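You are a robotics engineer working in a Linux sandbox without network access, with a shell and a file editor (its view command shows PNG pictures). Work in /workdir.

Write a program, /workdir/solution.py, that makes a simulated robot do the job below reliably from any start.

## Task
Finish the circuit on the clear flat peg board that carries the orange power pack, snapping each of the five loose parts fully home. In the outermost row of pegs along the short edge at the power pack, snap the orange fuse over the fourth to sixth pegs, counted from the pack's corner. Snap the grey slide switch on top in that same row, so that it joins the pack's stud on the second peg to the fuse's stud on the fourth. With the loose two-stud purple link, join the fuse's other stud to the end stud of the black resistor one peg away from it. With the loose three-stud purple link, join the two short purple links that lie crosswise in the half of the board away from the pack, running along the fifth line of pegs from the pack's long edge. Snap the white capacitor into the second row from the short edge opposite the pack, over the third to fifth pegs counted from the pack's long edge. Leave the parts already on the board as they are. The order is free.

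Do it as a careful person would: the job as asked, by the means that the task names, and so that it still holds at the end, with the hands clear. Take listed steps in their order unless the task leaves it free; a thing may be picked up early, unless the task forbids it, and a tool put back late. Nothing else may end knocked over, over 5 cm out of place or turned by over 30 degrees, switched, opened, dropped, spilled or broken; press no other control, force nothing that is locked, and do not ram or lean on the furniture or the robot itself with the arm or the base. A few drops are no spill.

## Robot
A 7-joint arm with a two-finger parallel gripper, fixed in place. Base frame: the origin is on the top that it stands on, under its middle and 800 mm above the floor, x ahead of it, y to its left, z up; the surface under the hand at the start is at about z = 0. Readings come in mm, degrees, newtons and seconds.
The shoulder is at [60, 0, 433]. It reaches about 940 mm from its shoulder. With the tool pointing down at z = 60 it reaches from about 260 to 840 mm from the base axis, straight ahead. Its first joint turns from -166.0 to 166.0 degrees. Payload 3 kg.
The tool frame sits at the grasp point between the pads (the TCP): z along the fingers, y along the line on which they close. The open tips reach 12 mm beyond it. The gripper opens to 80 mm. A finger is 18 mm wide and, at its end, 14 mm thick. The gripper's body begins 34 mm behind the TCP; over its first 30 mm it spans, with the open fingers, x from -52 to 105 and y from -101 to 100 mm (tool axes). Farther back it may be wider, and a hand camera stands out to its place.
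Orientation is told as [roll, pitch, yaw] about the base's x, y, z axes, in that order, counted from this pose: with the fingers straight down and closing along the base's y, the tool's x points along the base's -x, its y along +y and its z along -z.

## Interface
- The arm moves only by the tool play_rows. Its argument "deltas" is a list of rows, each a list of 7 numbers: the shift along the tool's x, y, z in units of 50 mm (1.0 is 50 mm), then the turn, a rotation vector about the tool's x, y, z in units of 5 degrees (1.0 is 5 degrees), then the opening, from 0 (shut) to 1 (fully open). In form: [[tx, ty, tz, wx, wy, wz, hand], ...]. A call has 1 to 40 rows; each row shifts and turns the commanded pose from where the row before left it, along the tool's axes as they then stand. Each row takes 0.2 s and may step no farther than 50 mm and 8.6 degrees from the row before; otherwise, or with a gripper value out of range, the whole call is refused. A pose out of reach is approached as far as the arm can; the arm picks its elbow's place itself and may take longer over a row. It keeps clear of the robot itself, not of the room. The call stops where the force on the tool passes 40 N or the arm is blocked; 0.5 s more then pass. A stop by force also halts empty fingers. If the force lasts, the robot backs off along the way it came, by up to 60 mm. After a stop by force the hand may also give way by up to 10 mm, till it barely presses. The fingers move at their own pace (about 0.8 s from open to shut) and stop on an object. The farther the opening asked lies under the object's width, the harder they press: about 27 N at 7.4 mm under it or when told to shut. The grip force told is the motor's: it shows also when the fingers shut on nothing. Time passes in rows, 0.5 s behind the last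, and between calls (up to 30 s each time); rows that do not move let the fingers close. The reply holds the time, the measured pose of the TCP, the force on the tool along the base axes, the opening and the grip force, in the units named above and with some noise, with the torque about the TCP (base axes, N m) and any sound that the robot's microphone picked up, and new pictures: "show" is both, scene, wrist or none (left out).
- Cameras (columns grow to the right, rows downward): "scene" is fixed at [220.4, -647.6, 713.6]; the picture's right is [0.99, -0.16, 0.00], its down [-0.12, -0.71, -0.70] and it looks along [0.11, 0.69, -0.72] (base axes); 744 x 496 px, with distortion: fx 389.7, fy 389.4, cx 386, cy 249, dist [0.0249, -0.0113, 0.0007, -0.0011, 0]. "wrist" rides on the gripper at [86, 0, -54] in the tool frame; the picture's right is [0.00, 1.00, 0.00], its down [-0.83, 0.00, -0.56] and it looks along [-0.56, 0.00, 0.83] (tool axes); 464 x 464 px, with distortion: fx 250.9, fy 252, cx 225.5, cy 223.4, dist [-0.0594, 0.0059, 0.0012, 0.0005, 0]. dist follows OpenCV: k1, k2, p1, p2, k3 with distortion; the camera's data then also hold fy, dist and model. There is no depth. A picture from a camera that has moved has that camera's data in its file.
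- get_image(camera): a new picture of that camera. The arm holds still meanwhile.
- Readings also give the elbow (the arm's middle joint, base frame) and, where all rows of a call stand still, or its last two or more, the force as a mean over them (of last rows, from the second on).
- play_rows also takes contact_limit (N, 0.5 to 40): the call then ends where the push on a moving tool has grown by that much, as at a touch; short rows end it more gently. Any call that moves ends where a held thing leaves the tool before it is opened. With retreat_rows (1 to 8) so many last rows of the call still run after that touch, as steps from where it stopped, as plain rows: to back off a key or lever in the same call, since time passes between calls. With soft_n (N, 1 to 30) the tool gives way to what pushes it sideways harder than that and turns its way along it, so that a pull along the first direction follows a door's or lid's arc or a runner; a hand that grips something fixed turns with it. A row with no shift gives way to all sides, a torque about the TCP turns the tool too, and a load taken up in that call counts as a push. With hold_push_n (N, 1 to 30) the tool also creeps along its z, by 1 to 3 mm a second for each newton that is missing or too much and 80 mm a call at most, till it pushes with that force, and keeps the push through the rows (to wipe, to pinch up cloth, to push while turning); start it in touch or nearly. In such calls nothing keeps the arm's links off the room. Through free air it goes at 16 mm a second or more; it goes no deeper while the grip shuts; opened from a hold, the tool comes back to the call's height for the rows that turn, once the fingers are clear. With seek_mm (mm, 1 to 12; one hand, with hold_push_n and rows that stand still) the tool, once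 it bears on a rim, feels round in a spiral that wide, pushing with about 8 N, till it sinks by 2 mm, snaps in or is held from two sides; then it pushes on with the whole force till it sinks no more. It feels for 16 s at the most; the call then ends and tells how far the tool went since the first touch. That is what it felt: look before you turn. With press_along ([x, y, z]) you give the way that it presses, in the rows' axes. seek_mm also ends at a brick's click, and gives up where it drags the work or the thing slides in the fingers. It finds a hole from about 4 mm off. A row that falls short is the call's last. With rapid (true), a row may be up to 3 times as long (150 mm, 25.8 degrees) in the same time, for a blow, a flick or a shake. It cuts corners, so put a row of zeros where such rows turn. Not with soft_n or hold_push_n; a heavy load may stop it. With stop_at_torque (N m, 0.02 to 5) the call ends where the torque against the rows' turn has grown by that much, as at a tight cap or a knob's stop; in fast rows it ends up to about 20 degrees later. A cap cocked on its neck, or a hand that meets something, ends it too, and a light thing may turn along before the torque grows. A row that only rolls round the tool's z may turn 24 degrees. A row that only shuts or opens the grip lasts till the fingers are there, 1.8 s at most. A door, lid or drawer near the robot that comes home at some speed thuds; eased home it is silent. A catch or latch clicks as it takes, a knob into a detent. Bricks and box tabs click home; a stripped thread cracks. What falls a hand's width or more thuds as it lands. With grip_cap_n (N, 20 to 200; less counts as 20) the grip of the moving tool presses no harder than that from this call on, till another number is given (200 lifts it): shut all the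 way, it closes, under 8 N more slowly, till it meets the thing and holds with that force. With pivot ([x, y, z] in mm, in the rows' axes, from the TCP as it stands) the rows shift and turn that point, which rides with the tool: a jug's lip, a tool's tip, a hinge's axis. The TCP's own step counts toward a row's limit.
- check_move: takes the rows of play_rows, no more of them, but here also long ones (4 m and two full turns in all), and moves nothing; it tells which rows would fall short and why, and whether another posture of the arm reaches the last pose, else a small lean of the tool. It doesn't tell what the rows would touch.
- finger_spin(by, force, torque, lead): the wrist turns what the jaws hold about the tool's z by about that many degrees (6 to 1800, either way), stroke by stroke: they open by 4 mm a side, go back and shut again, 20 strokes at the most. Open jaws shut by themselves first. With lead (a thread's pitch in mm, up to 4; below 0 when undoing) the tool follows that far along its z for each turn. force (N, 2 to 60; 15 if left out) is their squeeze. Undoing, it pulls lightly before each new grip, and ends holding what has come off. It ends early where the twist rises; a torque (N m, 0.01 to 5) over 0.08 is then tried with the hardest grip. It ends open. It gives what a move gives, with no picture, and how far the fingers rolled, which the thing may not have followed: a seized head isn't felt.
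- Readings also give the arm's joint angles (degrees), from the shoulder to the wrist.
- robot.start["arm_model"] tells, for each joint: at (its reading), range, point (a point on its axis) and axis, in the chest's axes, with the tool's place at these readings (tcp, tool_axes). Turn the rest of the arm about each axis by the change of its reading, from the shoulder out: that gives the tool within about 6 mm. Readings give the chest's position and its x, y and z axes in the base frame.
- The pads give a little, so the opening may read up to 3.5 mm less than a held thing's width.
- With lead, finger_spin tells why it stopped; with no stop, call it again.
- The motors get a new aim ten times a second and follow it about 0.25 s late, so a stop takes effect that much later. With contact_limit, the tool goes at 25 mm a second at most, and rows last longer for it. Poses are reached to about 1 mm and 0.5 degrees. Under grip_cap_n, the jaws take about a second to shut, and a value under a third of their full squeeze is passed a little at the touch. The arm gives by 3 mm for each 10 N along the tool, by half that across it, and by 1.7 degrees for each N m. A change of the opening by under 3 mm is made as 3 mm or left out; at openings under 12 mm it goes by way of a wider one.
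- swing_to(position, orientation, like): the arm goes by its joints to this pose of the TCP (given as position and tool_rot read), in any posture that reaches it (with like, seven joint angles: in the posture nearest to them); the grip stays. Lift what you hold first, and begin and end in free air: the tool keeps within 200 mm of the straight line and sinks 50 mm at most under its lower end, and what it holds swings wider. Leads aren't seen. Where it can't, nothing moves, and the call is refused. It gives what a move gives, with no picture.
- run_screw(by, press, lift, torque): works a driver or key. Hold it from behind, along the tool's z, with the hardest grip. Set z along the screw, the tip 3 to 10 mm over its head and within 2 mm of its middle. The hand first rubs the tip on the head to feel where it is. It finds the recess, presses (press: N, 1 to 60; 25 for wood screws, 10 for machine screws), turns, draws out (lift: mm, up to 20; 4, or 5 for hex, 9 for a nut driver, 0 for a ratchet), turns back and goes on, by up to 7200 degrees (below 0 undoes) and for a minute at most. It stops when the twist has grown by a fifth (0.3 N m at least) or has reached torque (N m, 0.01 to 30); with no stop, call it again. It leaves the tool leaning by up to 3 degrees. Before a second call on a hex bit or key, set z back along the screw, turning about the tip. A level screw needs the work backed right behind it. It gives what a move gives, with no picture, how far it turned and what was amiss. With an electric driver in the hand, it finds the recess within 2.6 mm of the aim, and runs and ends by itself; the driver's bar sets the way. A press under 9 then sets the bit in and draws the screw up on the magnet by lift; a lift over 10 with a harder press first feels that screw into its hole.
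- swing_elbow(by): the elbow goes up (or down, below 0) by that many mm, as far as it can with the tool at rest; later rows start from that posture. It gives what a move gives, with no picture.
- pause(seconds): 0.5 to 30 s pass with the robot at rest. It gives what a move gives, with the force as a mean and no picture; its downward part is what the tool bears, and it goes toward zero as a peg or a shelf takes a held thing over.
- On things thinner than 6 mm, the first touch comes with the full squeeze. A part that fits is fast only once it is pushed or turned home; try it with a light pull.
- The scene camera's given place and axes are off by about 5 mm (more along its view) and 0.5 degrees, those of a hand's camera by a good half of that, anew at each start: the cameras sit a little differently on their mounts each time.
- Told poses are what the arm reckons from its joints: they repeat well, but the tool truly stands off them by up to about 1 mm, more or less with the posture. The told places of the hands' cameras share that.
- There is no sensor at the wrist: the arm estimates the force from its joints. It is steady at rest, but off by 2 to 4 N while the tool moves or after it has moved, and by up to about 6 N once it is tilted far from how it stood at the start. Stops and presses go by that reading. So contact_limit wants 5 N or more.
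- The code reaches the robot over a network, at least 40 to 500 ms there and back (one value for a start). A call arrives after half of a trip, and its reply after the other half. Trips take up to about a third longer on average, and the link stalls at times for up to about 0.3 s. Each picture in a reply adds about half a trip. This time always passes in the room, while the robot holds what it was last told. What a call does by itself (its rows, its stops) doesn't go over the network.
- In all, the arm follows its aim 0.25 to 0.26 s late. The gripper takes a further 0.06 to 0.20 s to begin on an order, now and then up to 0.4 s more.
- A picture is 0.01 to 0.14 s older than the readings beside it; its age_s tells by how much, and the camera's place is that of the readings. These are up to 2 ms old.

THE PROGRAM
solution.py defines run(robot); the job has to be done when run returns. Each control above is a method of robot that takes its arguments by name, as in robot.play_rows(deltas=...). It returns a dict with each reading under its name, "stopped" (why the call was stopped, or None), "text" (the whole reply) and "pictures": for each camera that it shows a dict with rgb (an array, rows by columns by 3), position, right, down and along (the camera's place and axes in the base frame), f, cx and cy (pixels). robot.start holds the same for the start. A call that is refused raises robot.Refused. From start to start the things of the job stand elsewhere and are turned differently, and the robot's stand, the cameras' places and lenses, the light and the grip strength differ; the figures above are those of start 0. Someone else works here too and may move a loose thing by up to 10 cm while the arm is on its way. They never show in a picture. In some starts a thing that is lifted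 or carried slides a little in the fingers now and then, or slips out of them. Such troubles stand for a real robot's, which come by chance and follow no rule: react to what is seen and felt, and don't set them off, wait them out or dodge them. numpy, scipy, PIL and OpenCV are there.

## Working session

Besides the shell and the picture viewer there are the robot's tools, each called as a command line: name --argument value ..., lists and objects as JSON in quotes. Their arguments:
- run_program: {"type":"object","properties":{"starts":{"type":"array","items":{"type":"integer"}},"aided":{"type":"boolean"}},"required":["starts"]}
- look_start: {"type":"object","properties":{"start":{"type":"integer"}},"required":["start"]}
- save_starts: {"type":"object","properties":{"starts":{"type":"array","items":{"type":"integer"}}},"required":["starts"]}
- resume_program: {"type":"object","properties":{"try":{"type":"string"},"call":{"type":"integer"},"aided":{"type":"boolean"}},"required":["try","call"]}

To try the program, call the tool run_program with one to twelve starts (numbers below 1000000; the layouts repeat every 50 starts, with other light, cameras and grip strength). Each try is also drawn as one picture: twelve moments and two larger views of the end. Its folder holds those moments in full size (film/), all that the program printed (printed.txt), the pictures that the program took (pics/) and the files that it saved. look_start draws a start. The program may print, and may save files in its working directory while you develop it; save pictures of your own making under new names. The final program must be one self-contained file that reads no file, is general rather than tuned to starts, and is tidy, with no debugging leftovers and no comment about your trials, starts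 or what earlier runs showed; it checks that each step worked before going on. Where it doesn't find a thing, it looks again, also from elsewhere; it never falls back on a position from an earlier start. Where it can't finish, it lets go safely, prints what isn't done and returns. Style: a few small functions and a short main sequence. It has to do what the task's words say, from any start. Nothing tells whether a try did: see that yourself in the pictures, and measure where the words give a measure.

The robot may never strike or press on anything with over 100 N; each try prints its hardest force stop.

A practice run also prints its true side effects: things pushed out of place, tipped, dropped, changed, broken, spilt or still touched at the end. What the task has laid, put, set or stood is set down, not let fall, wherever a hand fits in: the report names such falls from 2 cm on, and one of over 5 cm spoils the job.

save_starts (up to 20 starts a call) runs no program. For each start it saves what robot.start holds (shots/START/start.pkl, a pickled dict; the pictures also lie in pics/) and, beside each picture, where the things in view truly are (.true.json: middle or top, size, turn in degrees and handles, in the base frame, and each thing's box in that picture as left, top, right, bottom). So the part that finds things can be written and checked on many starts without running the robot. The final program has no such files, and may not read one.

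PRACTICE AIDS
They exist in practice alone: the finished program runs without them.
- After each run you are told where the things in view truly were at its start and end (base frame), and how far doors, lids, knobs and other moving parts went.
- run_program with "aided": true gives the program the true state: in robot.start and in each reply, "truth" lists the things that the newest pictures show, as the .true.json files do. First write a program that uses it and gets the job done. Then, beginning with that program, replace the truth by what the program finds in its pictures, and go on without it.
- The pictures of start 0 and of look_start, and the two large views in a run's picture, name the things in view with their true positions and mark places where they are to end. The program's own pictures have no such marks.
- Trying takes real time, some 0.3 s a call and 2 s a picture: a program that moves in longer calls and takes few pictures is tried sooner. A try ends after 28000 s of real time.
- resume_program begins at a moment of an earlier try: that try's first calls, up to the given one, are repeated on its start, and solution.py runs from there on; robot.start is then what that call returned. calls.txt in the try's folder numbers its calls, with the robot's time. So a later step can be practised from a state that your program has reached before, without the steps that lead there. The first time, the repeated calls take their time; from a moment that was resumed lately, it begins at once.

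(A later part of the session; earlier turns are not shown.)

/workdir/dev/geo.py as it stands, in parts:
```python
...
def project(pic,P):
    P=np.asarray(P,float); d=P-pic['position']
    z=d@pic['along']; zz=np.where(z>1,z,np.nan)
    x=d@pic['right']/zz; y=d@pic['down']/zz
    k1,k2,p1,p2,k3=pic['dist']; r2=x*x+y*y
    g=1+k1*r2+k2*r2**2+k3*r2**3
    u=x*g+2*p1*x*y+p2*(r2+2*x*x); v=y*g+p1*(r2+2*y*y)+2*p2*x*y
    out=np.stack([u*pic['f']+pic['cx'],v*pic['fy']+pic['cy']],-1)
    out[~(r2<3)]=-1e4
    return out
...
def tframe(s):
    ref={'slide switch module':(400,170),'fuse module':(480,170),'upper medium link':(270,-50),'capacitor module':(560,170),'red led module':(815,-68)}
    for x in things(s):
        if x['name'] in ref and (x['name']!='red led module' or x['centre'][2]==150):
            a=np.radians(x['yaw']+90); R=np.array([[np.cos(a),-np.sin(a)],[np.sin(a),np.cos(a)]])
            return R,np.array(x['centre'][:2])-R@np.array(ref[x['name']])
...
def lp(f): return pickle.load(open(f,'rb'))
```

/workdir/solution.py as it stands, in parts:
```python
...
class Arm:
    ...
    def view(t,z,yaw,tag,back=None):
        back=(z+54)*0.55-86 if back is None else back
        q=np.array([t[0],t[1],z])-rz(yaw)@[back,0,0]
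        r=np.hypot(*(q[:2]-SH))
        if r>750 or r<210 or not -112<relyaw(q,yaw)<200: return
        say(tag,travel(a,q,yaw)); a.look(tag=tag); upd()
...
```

View /workdir/tmp/a.png

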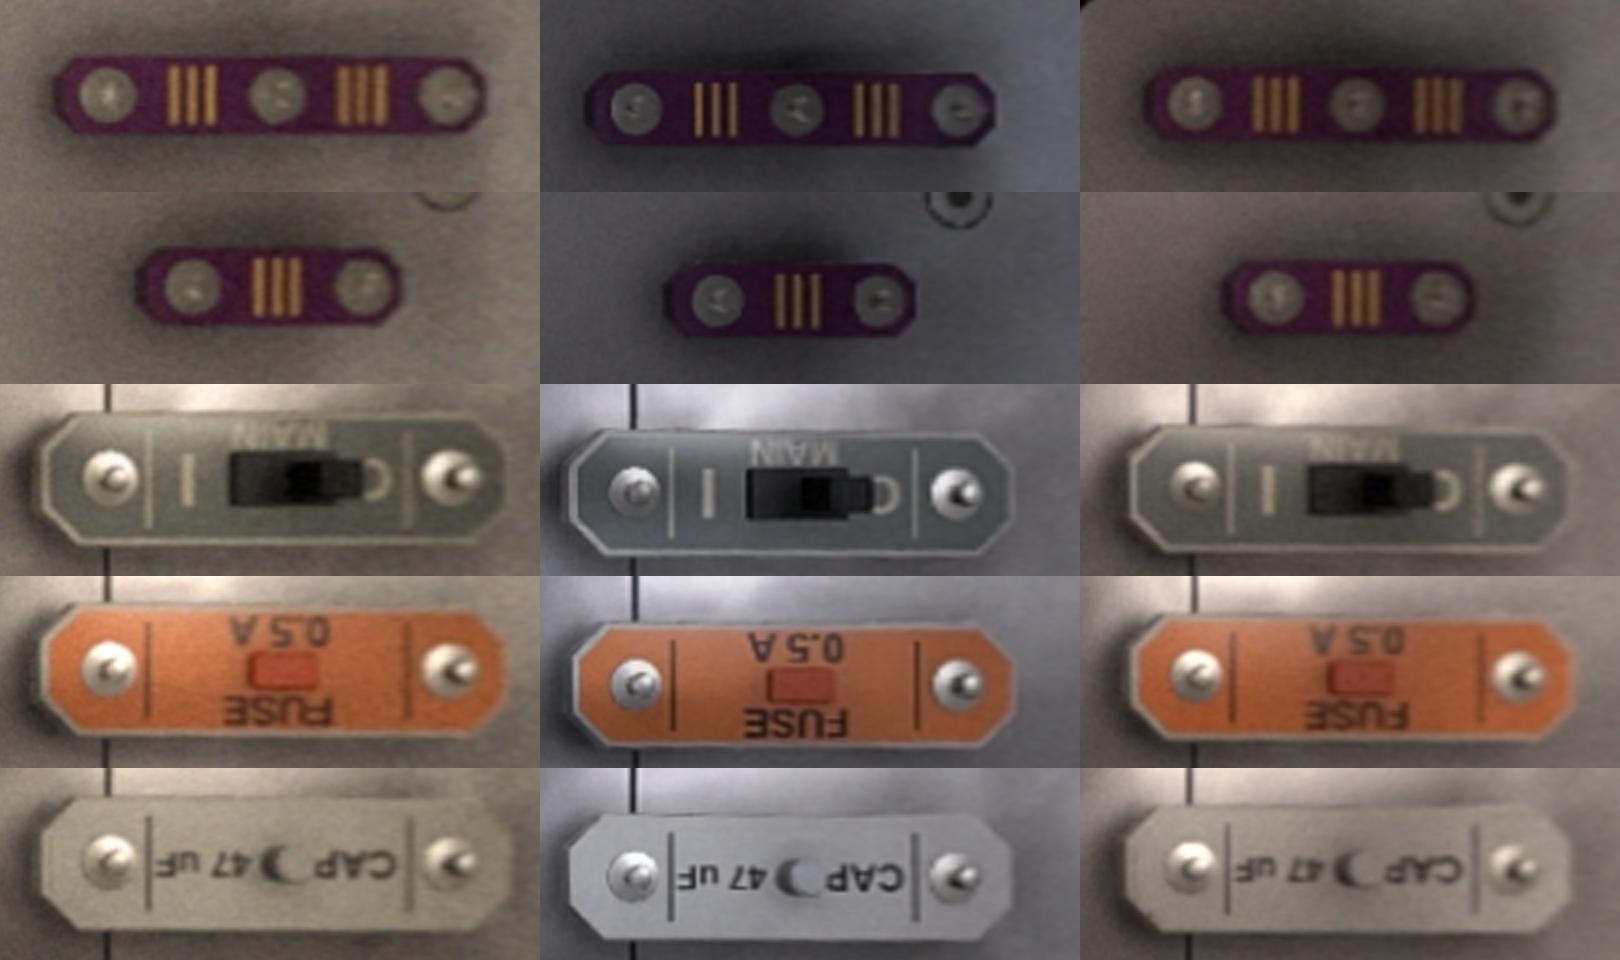

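```bash
cd /workdir; cat > dev/vis.py <<'E'
from collections import namedtuple
from functools import lru_cache

import cv2
import numpy as np
from scipy.optimize import least_squares
from scipy.spatial.transform import Rotation

Kind = namedtuple("Kind", "length width studs colour ink")
PURPLE, ORANGE, BLACK = (105, 40, 100), (235, 120, 50), (45, 50, 50)
WHITE, SILVER, YELLOW = (215, 215, 210), (170, 170, 170), (225, 170, 90)
KINDS = {
    "two-stud link": Kind(42, 13, (-14, 14), PURPLE, None),
    "three-stud link": Kind(70, 13, (-28, 0, 28), PURPLE, None),
    "fuse": Kind(78, 22, (-28, 28), ORANGE, BLACK),
    "switch": Kind(78, 22, (-28, 28), (115, 128, 125), WHITE),
    "capacitor": Kind(78, 22, (-28, 28), WHITE, BLACK),
    "resistor": Kind(78, 22, (-28, 28), BLACK, WHITE),
    "tapped resistor": Kind(78, 22, (-28, 0, 28), BLACK, WHITE),
}
BODY = 7.0
PLATE = 4.6
FITTED = [
    ("resistor", 56, -70, 90, 1), ("tapped resistor", 28, -70, 90, 1),
    ("tapped resistor", 56, 14, 90, 1), ("tapped resistor", -28, 14, 90, 1),
    ("three-stud link", -28, -42, 0, 1), ("two-stud link", -42, -70, 0, 1),
    ("two-stud link", 14, 14, 0, 1), ("two-stud link", 42, 70, 0, 1),
    ("two-stud link", -28, -28, 90, 2), ("two-stud link", 28, -84, 90, 2),
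    ("two-stud link", 56, -28, 90, 2),
]
FINE = 4


def pose(x=0.0, y=0.0, z=0.0, yaw=0.0, pitch=0.0, roll=0.0):
    T = np.eye(4)
    T[:3, :3] = Rotation.from_euler("xyz", [roll, pitch, yaw], degrees=True).as_matrix()
    T[:3, 3] = x, y, z
    return T


def apply(T, points):
    return np.asarray(points, float) @ T[:3, :3].T + T[:3, 3]


def heading(T):
    return np.degrees(np.arctan2(T[1, 0], T[0, 0]))


def wrap(angle, middle=0.0):
    return (angle - middle + 180) % 360 - 180 + middle


class View:
    def __init__(self, picture, mount=np.eye(4)):
        self.rgb = np.asarray(picture["rgb"], np.float32)
        self.told = np.eye(4)
        self.told[:3] = np.column_stack([picture[k] for k in ("right", "down", "along", "position")])
        self.camera = self.told @ mount
        self.focal = np.array([picture["f"], picture.get("fy", picture["f"])])
        self.centre = np.array([picture["cx"], picture["cy"]])
        self.dist = picture.get("dist", np.zeros(5))

    def project(self, points):
        local = apply(np.linalg.inv(self.camera), points)
        x, y = np.moveaxis(local[..., :2] / np.maximum(local[..., 2:], 1e-3), -1, 0)
        r2 = np.minimum(x * x + y * y, 4.0)
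        k1, k2, p1, p2, k3 = self.dist
        gain = 1 + r2 * (k1 + r2 * (k2 + r2 * k3))
        x, y = np.clip(x, -3, 3), np.clip(y, -3, 3)
        u = x * gain + 2 * p1 * x * y + p2 * (r2 + 2 * x * x)
        v = y * gain + 2 * p2 * x * y + p1 * (r2 + 2 * y * y)
        return np.stack([u, v], -1) * self.focal + self.centre

    def flatten(self, T, half_x, half_y, scale):
        pixels = self.project(apply(T, grid(half_x, half_y, scale))).astype(np.float32)
        return cv2.remap(self.rgb, pixels, None, cv2.INTER_CUBIC, borderMode=cv2.BORDER_REPLICATE), pixels


def grid(half_x, half_y, scale):
    nx, ny = round(half_x * scale), round(half_y * scale)
    y, x = np.mgrid[-ny:ny + 1, -nx:nx + 1] / scale
    return np.dstack([x, y, 0 * x])


def outline(kind, x, y):
    """Signed distance from the part's eight-sided outline."""
    dx, dy = abs(x) - kind.length / 2, abs(y) - kind.width / 2
    return np.maximum(np.maximum(dx, dy), (dx + dy + 0.275 * kind.width) / np.sqrt(2))


def paint(image, name, x, y, scale):
    kind = KINDS[name]

    def fill(distance, colour):
        cover = np.clip(0.5 - distance * scale, 0, 1)[..., None]
        image[:] = image * (1 - cover) + cover * colour

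    def bar(at, half_x, half_y):
        return np.maximum(abs(x - at) - half_x, abs(y) - half_y)

    edge = outline(kind, x, y)
    if kind.ink:
        fill(edge, WHITE)
        fill(edge + 1.0, kind.colour)
        for at in (-21.2, 21.2):
            fill(bar(at, 0.4, 7.7), kind.ink)
    else:
        fill(edge, kind.colour)
        for at in np.add.outer(kind.studs[1:], (-17, -14, -11)).ravel():
            fill(bar(at, 0.8, 4.9), YELLOW)
    for at in kind.studs:
        fill(np.hypot(x - at, y) - 4.5, SILVER)


def edges(image, blur):
    smooth = cv2.GaussianBlur(np.sqrt(np.maximum(image, 0)), (0, 0), blur)
    gy, gx = np.gradient(smooth, axis=(0, 1))
    field = np.dstack([(gx * gx - gy * gy).sum(-1), (2 * gx * gy).sum(-1)])
    size = np.linalg.norm(field, axis=-1, keepdims=True) + 1e-9
    return (field / size * size ** 0.35).astype(np.float32)


@lru_cache(None)
def face(name):
    kind = KINDS[name]
    x, y, _ = np.moveaxis(grid(kind.length / 2 + 3, kind.width / 2 + 3, FINE), -1, 0)
    image = np.full(x.shape + (3,), 140, np.float32)
    paint(image, name, x, y, FINE)
    return image


def marks(name):
    kind = KINDS[name]
    if kind.ink:
        return [(at * 29 / 28, 10, 9) if at else (0, 6, 6) for at in kind.studs]
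    return [(at, 5.5, 5.5) for at in np.arange(kind.studs[0], kind.studs[-1] + 1, 14)]


def peak(scores):
    j, i = np.unravel_index(scores.argmax(), scores.shape)
    if not (0 < i < scores.shape[1] - 1 and 0 < j < scores.shape[0] - 1):
        return 0.0, np.zeros(2)
    top = [(a - c) / (2 * (a - 2 * b + c) - 1e-9) for a, b, c in (scores[j, i - 1:i + 2], scores[j - 1:j + 2, i])]
    return scores[j, i], np.array([i, j]) + top - (np.array(scores.shape[::-1]) - 1) / 2


def sight(view, name, T, play, mode='edge'):
    """Each mark of the part that is expected at T: its place on the part, its pixel and the score."""
    kind = KINDS[name]
    flat, _ = view.flatten(T, kind.length / 2 + 3 + play, kind.width / 2 + 3 + play, FINE)
    mm_per_pixel = np.linalg.norm(T[:3, 3] - view.camera[:3, 3]) / view.focal[0]
    if mode=='edge':
        seen, model = edges(flat, 1.0), edges(face(name), np.hypot(1.0, 0.8 * FINE * mm_per_pixel))
    else:
        seen, model = np.sqrt(np.maximum(flat,0)), np.sqrt(cv2.GaussianBlur(face(name),(0,0),0.8*FINE*mm_per_pixel))
    found = []
    for at, half_x, half_y in marks(name):
        left, right = (round(model.shape[1] // 2 + (at + s * half_x) * FINE) for s in (-1, 1))
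        top, bottom = (round(model.shape[0] // 2 + s * half_y * FINE) for s in (-1, 1))
        more = 2 * play * FINE + 1
        scores = cv2.matchTemplate(seen[top:bottom + more, left:right + more],
                                   model[top:bottom + 1, left:right + 1], cv2.TM_CCORR_NORMED if mode=='edge' else cv2.TM_CCOEFF_NORMED)
        score, shift = peak(scores)
        found.append(([at, 0, 0], view.project(apply(T, [at + shift[0] / FINE, shift[1] / FINE, 0])), score))
    return found
E
cat > tmp/ba.py <<'E'
import sys,glob,pickle; sys.path.insert(0,'dev')
from vis import *
from geo import lp
mode=sys.argv[1]
def covered(p,layer):
    return any(l>layer and outline(KINDS[n],*apply(np.linalg.inv(pose(x,y,0,a)),p)[:2])<5 for n,x,y,a,l in FITTED)
def obs(v,B,play):
    out=[]
    for k,(n,x,y,a,l) in enumerate(FITTED):
        P=pose(x,y,PLATE+l*BODY,a)
        for p,uv,sc in sight(v,n,B@P,play,mode):
            q=apply(P,p)
            if covered(q,l) or not(10<uv[0]<454 and 10<uv[1]<290) or sc<0.45: continue
            out.append((q,uv,sc,l,n,p[0]))
    return out
res={}
for s in (2,3,7,9,13,15):
    b=lp(f'runs/006_start{s}/T.pkl')['circuit board']
    fs=[f for f in sorted(glob.glob(f'runs/006_start{s}/v*.pkl')) if 'mid' in f or 'hover' in f]
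    V=[View(lp(f)['pic']) for f in fs]
    x=np.array([0,0,0,0,0,0,*b['centre'][:2],b['yaw'],0.])
    for play in (7,3,2):
        O=[obs(v,pose(x[6],x[7],0,x[8]),play) for v in V]
        def r(x,split=False):
            out=[]
            for v,o in zip(V,O):
                v.camera=v.told@pose(*x[:6])
                if o: out.append(v.project(apply(pose(x[6],x[7],0,x[8]),[q[0]+[0,0,x[9]*(q[3]-1)] for q in o]))-[q[1] for q in o])
            return out if split else np.concatenate(out).ravel()
        x=least_squares(r,x,loss='cauchy',f_scale=0.5).x
        e=r(x).reshape(-1,2)
    d=np.linalg.norm(e,axis=1)
    print(s,np.round(x,2),b['centre'][:2],b['yaw'],len(d),'med',np.median(d).round(2),'p90',np.percentile(d,90).round(2))
    allo=[q for o in O for q in o]
    for key in sorted(set((q[4],abs(q[5])%28==0 if 'two' not in q[4] else q[5]!=0) for q in allo)):
        m=[(q[4],abs(q[5])%28==0 if 'two' not in q[4] else q[5]!=0)==key for q in allo]
        if s in(2,13): print('    ',key,sum(m),np.median(e[m],0).round(2),np.median(d[m]).round(2),np.median([q[2] for q,mm in zip(allo,m) if mm]).round(2))
    res[s]=x
pickle.dump(res,open('tmp/ba.pkl','wb'))
E
time python3 tmp/ba.py edge; python3 tmp/ba.py col
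```

```text
2 [ 1.1000e+00 -8.0000e-02  7.4200e+00 -1.6000e-01  2.0000e-02 -3.3000e-01
  6.0807e+02 -1.6430e+01 -1.0944e+02  4.6000e-01] [608.0, -16.0] -109.0 205 med 0.27 p90 0.58
     ('resistor', False) 8 [0.04 0.1 ] 0.31 0.78
     ('tapped resistor', False) 23 [-0.    0.01] 0.21 0.78
     ('tapped resistor', True) 12 [ 0.1  -0.18] 0.41 0.52
     ('three-stud link', np.False_) 15 [0.08 0.05] 0.28 0.91
     ('three-stud link', np.True_) 14 [0.03 0.08] 0.24 0.79
     ('two-stud link', np.False_) 45 [-0.03  0.01] 0.21 0.92
     ('two-stud link', np.True_) 88 [ 0.02 -0.07] 0.28 0.77
3 [-4.0000e-01  1.7800e+00  4.7000e-01 -3.4000e-01 -7.0000e-02 -3.0000e-01
  7.5878e+02  2.7331e+02 -1.2754e+02  4.8000e-01] [759.0, 273.0] -128.0 147 med 0.27 p90 0.5
7 [-1.7000e-01 -2.8500e+00 -8.2000e-01  2.5000e-01 -1.0000e-02  2.0000e-02
  3.5124e+02 -7.7260e+01  6.4860e+01  5.2000e-01] [352.0, -77.0] 65.0 185 med 0.29 p90 0.73
9 [ 1.3100e+00  6.7000e-01 -4.3400e+00  4.0000e-02  3.1000e-01 -3.1000e-01
  4.7427e+02 -2.8722e+02 -5.1210e+01  4.4000e-01] [474.0, -287.0] -51.0 222 med 0.2 p90 0.42
13 [ 1.4000e-01 -1.4300e+00  1.5900e+00 -2.1000e-01 -1.4000e-01 -2.6000e-01
  4.7888e+02  5.6000e+02  3.2640e+01  5.3000e-01] [479.0, 560.0] 33.0 201 med 0.24 p90 0.45
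     ('resistor', False) 7 [ 0.15 -0.06] 0.27 0.77
     ('tapped resistor', False) 22 [-0.   -0.05] 0.24 0.74
     ('tapped resistor', True) 13 [-0.06 -0.12] 0.4 0.53
     ('three-stud link', np.False_) 15 [ 0.06 -0.04] 0.28 0.88
     ('three-stud link', np.True_) 14 [ 0.05 -0.05] 0.2 0.79
     ('two-stud link', np.False_) 45 [0.03 0.11] 0.27 0.9
     ('two-stud link', np.True_) 85 [ 0.02 -0.01] 0.23 0.79
15 [ 6.8000e-01 -2.1700e+00 -5.3000e+00 -1.8000e-01  1.2000e-01 -3.1000e-01
  2.2904e+02 -5.0223e+02  1.1010e+02  4.7000e-01] [229.0, -502.0] 110.0 213 med 0.33 p90 0.6
2 [ 1.1600e+00 -1.3000e-01  7.4700e+00 -1.5000e-01  0.0000e+00 -3.5000e-01
  6.0801e+02 -1.6420e+01 -1.0946e+02  4.9000e-01] [608.0, -16.0] -109.0 205 med 0.34 p90 0.74
     ('resistor', False) 8 [0.02 0.09] 0.42 0.88
     ('tapped resistor', False) 21 [-0.02 -0.05] 0.29 0.86
     ('tapped resistor', True) 16 [ 0.31 -0.06] 0.63 0.68
     ('three-stud link', np.False_) 14 [0.07 0.1 ] 0.37 0.81
     ('three-stud link', np.True_) 14 [-0.06  0.14] 0.29 0.86
     ('two-stud link', np.False_) 45 [ 0.   -0.04] 0.27 0.82
     ('two-stud link', np.True_) 87 [ 0.01 -0.03] 0.35 0.84
3 [-4.1000e-01  1.7400e+00  5.3000e-01 -3.3000e-01 -7.0000e-02 -3.2000e-01
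  7.5871e+02  2.7326e+02 -1.2756e+02  5.0000e-01] [759.0, 273.0] -128.0 148 med 0.34 p90 0.66
7 [ 1.0000e-02 -2.7800e+00 -8.0000e-01  2.6000e-01 -7.0000e-02  4.0000e-02
  3.5123e+02 -7.7240e+01  6.4840e+01  5.2000e-01] [352.0, -77.0] 65.0 187 med 0.33 p90 0.94
9 [ 1.3800e+00  7.2000e-01 -4.3600e+00  4.0000e-02  2.9000e-01 -2.9000e-01
  4.7421e+02 -2.8722e+02 -5.1220e+01  4.7000e-01] [474.0, -287.0] -51.0 222 med 0.27 p90 0.58
13 [ 1.8000e-01 -1.3900e+00  1.6200e+00 -2.0000e-01 -1.5000e-01 -2.5000e-01
  4.7888e+02  5.5994e+02  3.2630e+01  5.4000e-01] [479.0, 560.0] 33.0 201 med 0.32 p90 0.65
     ('resistor', False) 7 [ 0.02 -0.21] 0.43 0.87
     ('tapped resistor', False) 22 [0.11 0.03] 0.32 0.86
     ('tapped resistor', True) 14 [-0.02 -0.23] 0.61 0.66
     ('three-stud link', np.False_) 14 [-0.02  0.06] 0.34 0.82
     ('three-stud link', np.True_) 14 [-0.01  0.03] 0.41 0.86
     ('two-stud link', np.False_) 45 [0.08 0.06] 0.28 0.85
     ('two-stud link', np.True_) 85 [-0.01  0.02] 0.32 0.87
15 [ 6.3000e-01 -2.0900e+00 -5.2200e+00 -1.5000e-01  1.3000e-01 -2.9000e-01
  2.2901e+02 -5.0214e+02  1.1007e+02  4.7000e-01] [229.0, -502.0] 110.0 212 med 0.42 p90 0.88
real	0m21.668s
user	0m21.292s
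sys	0m0.452s
```

```bash
cd /workdir; sed -i 's/^BODY = 7.0/BODY = 7.5/; s/^PLATE = 4.6/PLATE = 4.5/' dev/vis.py; python3 tmp/ba.py edge | grep -v "^     "; cat > tmp/pf.py <<'E'
import sys,glob,pickle; sys.path.insert(0,'dev')
from vis import *
from geo import lp
np.set_printoptions(suppress=True,linewidth=150)
M=lp('tmp/ba.pkl')
N={'upper medium link':'three-stud link','short link':'two-stud link','slide switch module':'switch','fuse module':'fuse','capacitor module':'capacitor'}
avg={n:[] for n in N.values()}
for s in (2,3,7,9,13,15):
    T=lp(f'runs/006_start{s}/T.pkl')
    for tn,n in N.items():
        t=T[tn]; line=f'{s} {n:16s}'
        for f in sorted(glob.glob(f'runs/006_start{s}/v*part*.pkl')):
            d=lp(f); e=np.linalg.norm(np.array(d['read']['position'][:2])-t['centre'][:2])
            if e>40: continue
            v=View(d['pic'],pose(*M[s][:6])); y0=t['yaw']+(90 if 'link' in n else 0)
            x=np.array([*t['centre'][:2],BODY,y0]); x0=x.copy()
            for play in (4,2):
                o=sight(v,n,pose(*x),play)
                r=lambda x:np.r_[(v.project(apply(pose(*x),[q[0] for q in o]))-[q[1] for q in o]).ravel()/0.3,(x[2]-BODY)/3]
                x=least_squares(r,x).x
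            line+=f" | {d['read']['position'][2]:.0f}: {np.round(x-x0,1)} {min(q[2] for q in o):.2f}"
            if 'part150' not in f: avg[n].append(v.flatten(pose(*x),42,14,8)[0])
        print(line)
rows=[]
for n in avg:
    a=np.mean(avg[n],0); x,y,_=np.moveaxis(grid(42,14,8),-1,0); m=np.full(a.shape,140,np.float32); paint(m,n,x,y,8)
    a=np.clip(a*1.3,0,255)
    rows.append(np.hstack([a,cv2.GaussianBlur(m,(0,0),2)]))
cv2.imwrite('tmp/a.png',np.vstack(rows)[:,:,::-1].astype(np.uint8))
E
python3 tmp/pf.py
```

```text
2 [ 1.1100e+00  1.4000e-01  7.0900e+00 -1.6000e-01  2.0000e-02 -3.3000e-01
  6.0807e+02 -1.6430e+01 -1.0944e+02 -4.0000e-02] [608.0, -16.0] -109.0 205 med 0.26 p90 0.58
3 [-4.0000e-01  2.0100e+00  1.4000e-01 -3.4000e-01 -7.0000e-02 -3.0000e-01
  7.5878e+02  2.7331e+02 -1.2754e+02 -1.0000e-02] [759.0, 273.0] -128.0 147 med 0.27 p90 0.5
7 [-1.7000e-01 -2.6300e+00 -1.1500e+00  2.5000e-01 -1.0000e-02  2.0000e-02
  3.5124e+02 -7.7260e+01  6.4860e+01  1.0000e-02] [352.0, -77.0] 65.0 185 med 0.29 p90 0.71
9 [ 1.3100e+00  8.9000e-01 -4.6700e+00  4.0000e-02  3.1000e-01 -3.1000e-01
  4.7427e+02 -2.8722e+02 -5.1210e+01 -6.0000e-02] [474.0, -287.0] -51.0 222 med 0.2 p90 0.42
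13 [ 1.4000e-01 -1.2100e+00  1.2600e+00 -2.1000e-01 -1.4000e-01 -2.6000e-01
  4.7888e+02  5.6000e+02  3.2640e+01  3.0000e-02] [479.0, 560.0] 33.0 201 med 0.25 p90 0.47
15 [ 6.8000e-01 -1.9400e+00 -5.6300e+00 -1.8000e-01  1.2000e-01 -3.1000e-01
  2.2904e+02 -5.0223e+02  1.1010e+02 -3.0000e-02] [229.0, -502.0] 110.0 215 med 0.33 p90 0.62
2 three-stud link  | 60: [ 0.2 -0.5 -0.3 -0. ] 0.79 | 44: [ 0.3 -0.2 -0.1 -0.1] 0.75
2 two-stud link    | 150: [ 0.  -1.5 -0.1 -0.1] 0.79 | 59: [ 0.2 -0.6 -0.3 -0.3] 0.78 | 26: [ 0.7 -0.5 -0.6  0. ] 0.51
2 switch           | 150: [-0.8 -0.8  1.8 -0.2] 0.67 | 60: [ 0.4  0.1 -0.4  0. ] 0.52 | 25: [ 0.3 -0.4  0.   0. ] 0.44
2 fuse             | 150: [-0.8 -0.6  1.3 -0.2] 0.84 | 60: [ 0.3 -0.5  0.2  0. ] 0.63 | 25: [ 0.2 -0.5 -0.  -0.1] 0.50
2 capacitor        | 149: [-0.7 -0.6  1.5 -0.2] 0.78 | 60: [ 0.4 -0.9  0.8 -0.1] 0.58 | 25: [ 0.2 -0.6  0.3 -0.1] 0.50
3 three-stud link  | 149: [-1.1  0.6  0.   0.1] 0.78 | 60: [-0.6  0.5 -0.2  0.1] 0.82 | 25: [-0.4  0.6 -0.1  0.1] 0.47
3 two-stud link    | 151: [-0.8  0.4  0.   0.4] 0.79 | 59: [-0.3  0.2 -0.3  0. ] 0.79 | 25: [-0.6 -0.   0.2 -0.1] 0.60
3 switch           | 150: [-2.5 -1.   2.4  0.1] 0.64 | 60: [-1.1 -0.2  0.1  0.2] 0.56 | 26: [-0.4 -0.8  0.4  0.1] 0.48
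3 fuse             | 150: [-2.  -0.3  2.1  0. ] 0.82 | 60: [-0.1 -0.2  0.8  0.2] 0.64 | 25: [ 0.4 -0.4  1.   0.1] 0.55
3 capacitor        | 150: [-2.3 -1.1  2.1  0.1] 0.75
7 three-stud link  | 60: [ 0.1 -0.7 -0.1  0.2] 0.76 | 25: [-0.1 -0.7 -0.4  0.1] 0.44
7 two-stud link    | 150: [-0.4 -0.7 -0.3 -0. ] 0.83 | 60: [-0.2 -0.6 -0.2 -0. ] 0.69 | 24: [-0.9 -0.9  0.4 -0.1] 0.47
7 switch           | 150: [-1.4 -1.4  1.5  0.3] 0.63 | 60: [-0.3 -0.4 -0.6  0.2] 0.55 | 25: [-0.2 -1.1  0.4  0.2] 0.43
7 fuse             | 151: [-1.3 -1.3  1.4  0.1] 0.81 | 60: [-0.3 -0.9  0.1  0.2] 0.60 | 25: [-0. -1. -0.  0.] 0.54
7 capacitor        | 150: [-1.6 -1.4  1.8  0.1] 0.75 | 61: [-0.4 -1.   0.1  0.1] 0.54 | 25: [-0.2 -1.6  0.4  0.1] 0.37
9 three-stud link  | 60: [ 0.  -0.3 -0.2 -0.1] 0.79 | 44: [ 0.1 -0.   0.  -0.1] 0.75
9 two-stud link    | 59: [ 0.1 -0.2  0.1 -0.1] 0.81 | 36: [ 0.2  0.1  0.  -0.2] 0.66
9 switch           | 150: [-0.9 -0.8  2.3 -0.1] 0.63 | 59: [ 0.2 -0.3 -0.3 -0.1] 0.63 | 25: [ 0.2 -0.8  0.6 -0. ] 0.54
9 fuse             | 150: [-0.6 -0.6  2.1 -0. ] 0.81 | 60: [ 0.3 -0.2 -0.1 -0. ] 0.71 | 26: [ 0.4 -1.   0.1 -0. ] 0.61
9 capacitor        | 150: [-0.6 -0.6  2.  -0.1] 0.75 | 60: [ 0.3 -0.9  0.2 -0.1] 0.60 | 25: [ 0.2 -1.1  0.3  0. ] 0.58
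13 three-stud link  | 150: [-0.5  0.  -0.1 -0.1] 0.83 | 59: [ 0.   0.2 -0.4  0. ] 0.80 | 25: [ 0.1  0.3 -0.5 -0.1] 0.55
13 two-stud link    | 150: [-0.7 -0.5  0.3  0.1] 0.84 | 60: [ 0.   0.2 -0.3  0. ] 0.81 | 25: [-0.1  0.3 -0.7  0.1] 0.54
13 switch           | 150: [-0.3 -1.7  2.9 -0.1] 0.61 | 58: [-0.4 -0.1 -0.3  0.1] 0.49 | 26: [-0.1  0.3 -0.3  0. ] 0.42
13 fuse             | 150: [-0.1 -1.4  2.   0. ] 0.81 | 60: [ 0.1 -0.2  0.1  0. ] 0.59 | 26: [ 0.2  0.  -0.1  0. ] 0.50
13 capacitor        | 150: [-0.4 -1.3  1.9  0.1] 0.72 | 61: [0.5 0.1 0.9 0. ] 0.46 | 24: [ 0.7  0.3  0.5 -0.1] 0.40
15 three-stud link  | 60: [-0.3 -0.4 -0.2  0. ] 0.80 | 56: [-0.3 -0.2 -0.1  0.1] 0.78
15 two-stud link    | 60: [-0.7 -0.3  0.1  0.2] 0.83 | 25: [-0.5 -0.   0.2 -0. ] 0.72
15 switch           | 151: [-1.4 -0.3  2.  -0.1] 0.61 | 60: [ 0.1 -0.5 -0.1 -0.1] 0.46 | 25: [ 0.1 -0.7  0.2  0.1] 0.38
15 fuse             | 150: [-1.6  0.1  2.  -0.2] 0.83 | 60: [-0.4 -0.2  0.4 -0. ] 0.61 | 25: [-0.2 -0.2 -0.   0.1] 0.55
15 capacitor        | 151: [-1.7 -0.1  2.2  0.1] 0.74 | 59: [-1.2 -1.1  0.7 -0.1] 0.49 | 25: [-1.1 -1.3  0.1 -0. ] 0.42
```

View /workdir/tmp/a.png

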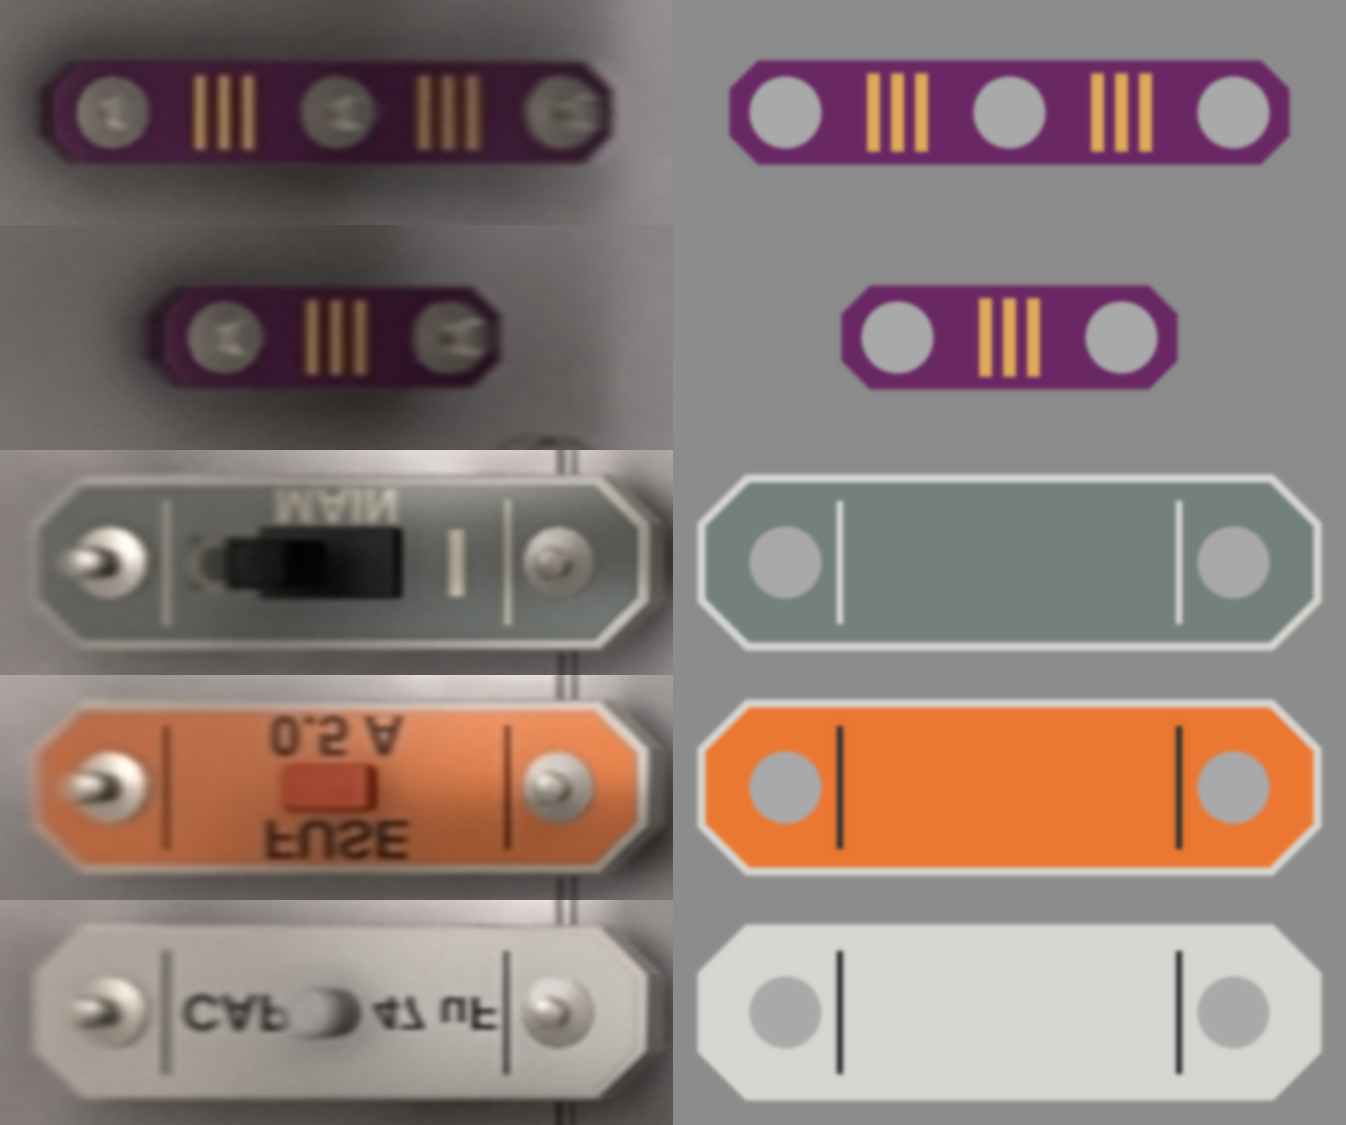

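```bash
cd /workdir; python3 - <<'E'
s=open('dev/vis.py').read()
a=s.index('def edges('); b=s.index('@lru_cache')
s=s[:a]+'''def edges(image):
    smooth = cv2.GaussianBlur(np.sqrt(np.maximum(image, 0)), (0, 0), 1.0)
    gy, gx = np.gradient(smooth, axis=(0, 1))
    field = np.dstack([(gx * gx - gy * gy).sum(-1), (2 * gx * gy).sum(-1)])
    size = np.linalg.norm(field, axis=-1, keepdims=True) + 1e-9
    return (field / size ** 0.65).astype(np.float32)


'''+s[b:]
a=s.index('def marks('); b=s.index('def peak(')
s=s[:a]+'''def marks(name):
    kind = KINDS[name]
    between = [(at, 2.0, 12.5) for at in (-21.25, 21.25)] if kind.ink else [(at - 14, 5.5, 7.5) for at in kind.studs[1:]]
    return between + [(at, 5.5, 5.5) for at in kind.studs]


'''+s[b:]
a=s.index('def sight(')
s=s[:a]+'''def sight(view, name, T, play, mode=None):
    """Each mark of the part that is expected at T: its place on the part, its pixel and the score."""
    kind = KINDS[name]
    seen = edges(view.flatten(T, kind.length / 2 + 3 + play, kind.width / 2 + 3 + play, FINE)[0])
    found = []
    for at, half_x, half_y in marks(name):
        pixels = view.project(apply(T, [[at, 0, 0], [at + 1, 0, 0], [at, 1, 0]]))
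        blur = np.minimum(BLUR * FINE / (np.linalg.norm(pixels[1:] - pixels[0], axis=1) + 1e-6), 10)
        model = edges(cv2.GaussianBlur(face(name), (0, 0), blur[0], sigmaY=blur[1]))
        left, right = (round(model.shape[1] // 2 + (at + s * half_x) * FINE) for s in (-1, 1))
        top, bottom = (round(model.shape[0] // 2 + s * half_y * FINE) for s in (-1, 1))
        more = 2 * play * FINE + 1
        score, shift = peak(cv2.matchTemplate(seen[top:bottom + more, left:right + more],
                                              model[top:bottom + 1, left:right + 1], cv2.TM_CCORR_NORMED))
        found.append(([at, 0, 0], view.project(apply(T, [at + shift[0] / FINE, shift[1] / FINE, 0])), score))
    return found
'''
s=s.replace('FINE = 4\n','FINE = 4\nBLUR = 0.7\n').replace('for at in (-21.2, 21.2):','for at in (-21.25, 21.25):').replace('fill(bar(at, 0.8, 4.9), YELLOW)','fill(bar(at, 0.7, 4.6), YELLOW)')
open('dev/vis.py','w').write(s)
E
python3 tmp/ba.py edge | cut -c1-150 | grep -v "^[0-9]* \[.*e+00.*e-0[0-9]$" | head -24
cat > tmp/pf.py <<'E'
import sys,glob,pickle; sys.path.insert(0,'dev')
from vis import *
from geo import lp
np.set_printoptions(suppress=True,linewidth=150)
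M=lp('tmp/ba.pkl')
N={'upper medium link':'three-stud link','short link':'two-stud link','slide switch module':'switch','fuse module':'fuse','capacitor module':'capacitor'}
R={}
for s in (2,3,7,9,13,15):
    T=lp(f'runs/006_start{s}/T.pkl')
    for tn,n in N.items():
        t=T[tn]
        for f in sorted(glob.glob(f'runs/006_start{s}/v*part*.pkl')):
            d=lp(f); e=np.linalg.norm(np.array(d['read']['position'][:2])-t['centre'][:2])
            if e>40: continue
            v=View(d['pic'],pose(*M[s][:6])); y0=t['yaw']+(90 if 'link' in n else 0)
            y0=wrap(y0,d['read']['tool_rot'][2]); 
            if abs(y0-d['read']['tool_rot'][2])>90: y0+=180
            x=np.array([*t['centre'][:2],BODY,y0]); x0=x.copy()
            for play in (3,1):
                o=sight(v,n,pose(*x),play)
                w=np.array([max(q[2]-0.3,0.01)/0.5 for q in o])[:,None]
                r=lambda x:np.r_[(w*(v.project(apply(pose(*x),[q[0] for q in o]))-[q[1] for q in o])).ravel()/0.3,(x[2]-BODY)/3]
                x=least_squares(r,x,loss='cauchy').x
            z=d['read']['position'][2]
            res=(v.project(apply(pose(*x),[q[0] for q in o]))-[q[1] for q in o])[:,1]
            R.setdefault((n,150 if z>100 else 60 if z>40 else 25),[]).append([x[2]-BODY,x[3]-x0[3],*[q[2] for q in o],*res])
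for k,v in sorted(R.items()): print(k,len(v),np.mean(v,0).round(2),'sd',np.std(v,0)[:2].round(2))
E
python3 tmp/pf.py
```

```text
  6.0808e+02 -1.6440e+01 -1.0944e+02 -7.0000e-02] [608.0, -16.0] -109.0 240 med 0.28 p90 0.59
     ('resistor', False) 8 [-0.04  0.18] 0.46 0.87
     ('resistor', True) 8 [ 0.02 -0.03] 0.24 0.82
     ('tapped resistor', False) 23 [0.02 0.16] 0.3 0.87
     ('tapped resistor', True) 39 [ 0.03 -0.17] 0.33 0.72
     ('three-stud link', False) 15 [0.15 0.09] 0.36 0.85
     ('three-stud link', True) 14 [0.03 0.09] 0.23 0.8
     ('two-stud link', False) 45 [-0.04  0.1 ] 0.18 0.88
     ('two-stud link', True) 88 [ 0.01 -0.04] 0.26 0.78
  7.5879e+02  2.7331e+02 -1.2754e+02 -2.0000e-02] [759.0, 273.0] -128.0 171 med 0.28 p90 0.54
  3.5124e+02 -7.7260e+01  6.4860e+01 -3.0000e-02] [352.0, -77.0] 65.0 217 med 0.31 p90 0.72
  4.7427e+02 -2.8721e+02 -5.1210e+01 -7.0000e-02] [474.0, -287.0] -51.0 254 med 0.24 p90 0.46
  4.7887e+02  5.6002e+02  3.2630e+01  2.0000e-02] [479.0, 560.0] 33.0 229 med 0.26 p90 0.5
     ('resistor', False) 7 [-0.05  0.09] 0.28 0.84
     ('resistor', True) 7 [ 0.1  -0.13] 0.26 0.85
     ('tapped resistor', False) 21 [-0.12  0.05] 0.38 0.85
     ('tapped resistor', True) 35 [-0.01 -0.1 ] 0.31 0.78
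     ('three-stud link', False) 15 [-0.01  0.05] 0.28 0.83
     ('three-stud link', True) 14 [ 0.09 -0.04] 0.21 0.8
     ('two-stud link', False) 45 [0.05 0.14] 0.26 0.85
     ('two-stud link', True) 85 [ 0.04 -0.01] 0.24 0.8
  2.2902e+02 -5.0224e+02  1.1010e+02 -5.0000e-02] [229.0, -502.0] 110.0 248 med 0.33 p90 0.66
('capacitor', 25) 5 [-0.17  0.1   0.82  0.84  0.77  0.29  0.53 -0.02 -0.18  0.5 ] sd [0.1  0.08]
('capacitor', 60) 5 [ 0.51 -0.    0.85  0.87  0.52  0.4   0.08 -0.04 -0.8   0.45] sd [0.4  0.13]
('capacitor', 150) 6 [ 0.47 -0.01  0.84  0.83  0.85  0.88  0.25  0.1  -0.14 -0.07] sd [0.27 0.12]
('fuse', 25) 6 [-0.01  0.02  0.89  0.86  0.73  0.34  0.33  0.01 -0.31 -0.44] sd [0.43 0.11]
('fuse', 60) 6 [ 0.31 -0.04  0.86  0.87  0.68  0.6   0.21 -0.   -0.57 -0.1 ] sd [0.34 0.15]
('fuse', 150) 6 [ 1.14 -0.1   0.89  0.88  0.81  0.82  0.11  0.   -0.11 -0.03] sd [0.25 0.15]
('switch', 25) 6 [ 0.46  0.07  0.85  0.85  0.38  0.47  0.03  0.02 -1.11 -0.39] sd [0.29 0.21]
('switch', 60) 6 [ 0.04 -0.15  0.79  0.81  0.56  0.58  0.12  0.02 -0.79 -0.14] sd [0.3  0.12]
('switch', 150) 6 [ 2.84 -0.09  0.82  0.8   0.28  0.43  0.02 -0.03 -0.22  0.04] sd [0.41 0.25]
('three-stud link', 25) 3 [-0.31  0.07  0.93  0.92  0.82  0.7   0.52  0.05 -0.   -0.02 -0.14  0.14] sd [0.17 0.08]
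('three-stud link', 60) 9 [-0.23  0.01  0.92  0.93  0.82  0.82  0.81  0.05  0.02 -0.02 -0.13  0.01] sd [0.11 0.08]
('three-stud link', 150) 2 [-0.14 -0.    0.89  0.89  0.82  0.82  0.85 -0.11 -0.1   0.06  0.13  0.06] sd [0.03 0.07]
('two-stud link', 25) 6 [-0.19 -0.01  0.91  0.74  0.61  0.04 -0.03 -0.1 ] sd [0.34 0.08]
('two-stud link', 60) 6 [-0.18 -0.03  0.92  0.8   0.81  0.03 -0.03 -0.02] sd [0.2  0.13]
('two-stud link', 150) 4 [-0.05  0.1   0.9   0.82  0.84 -0.06  0.01  0.02] sd [0.17 0.18]
```

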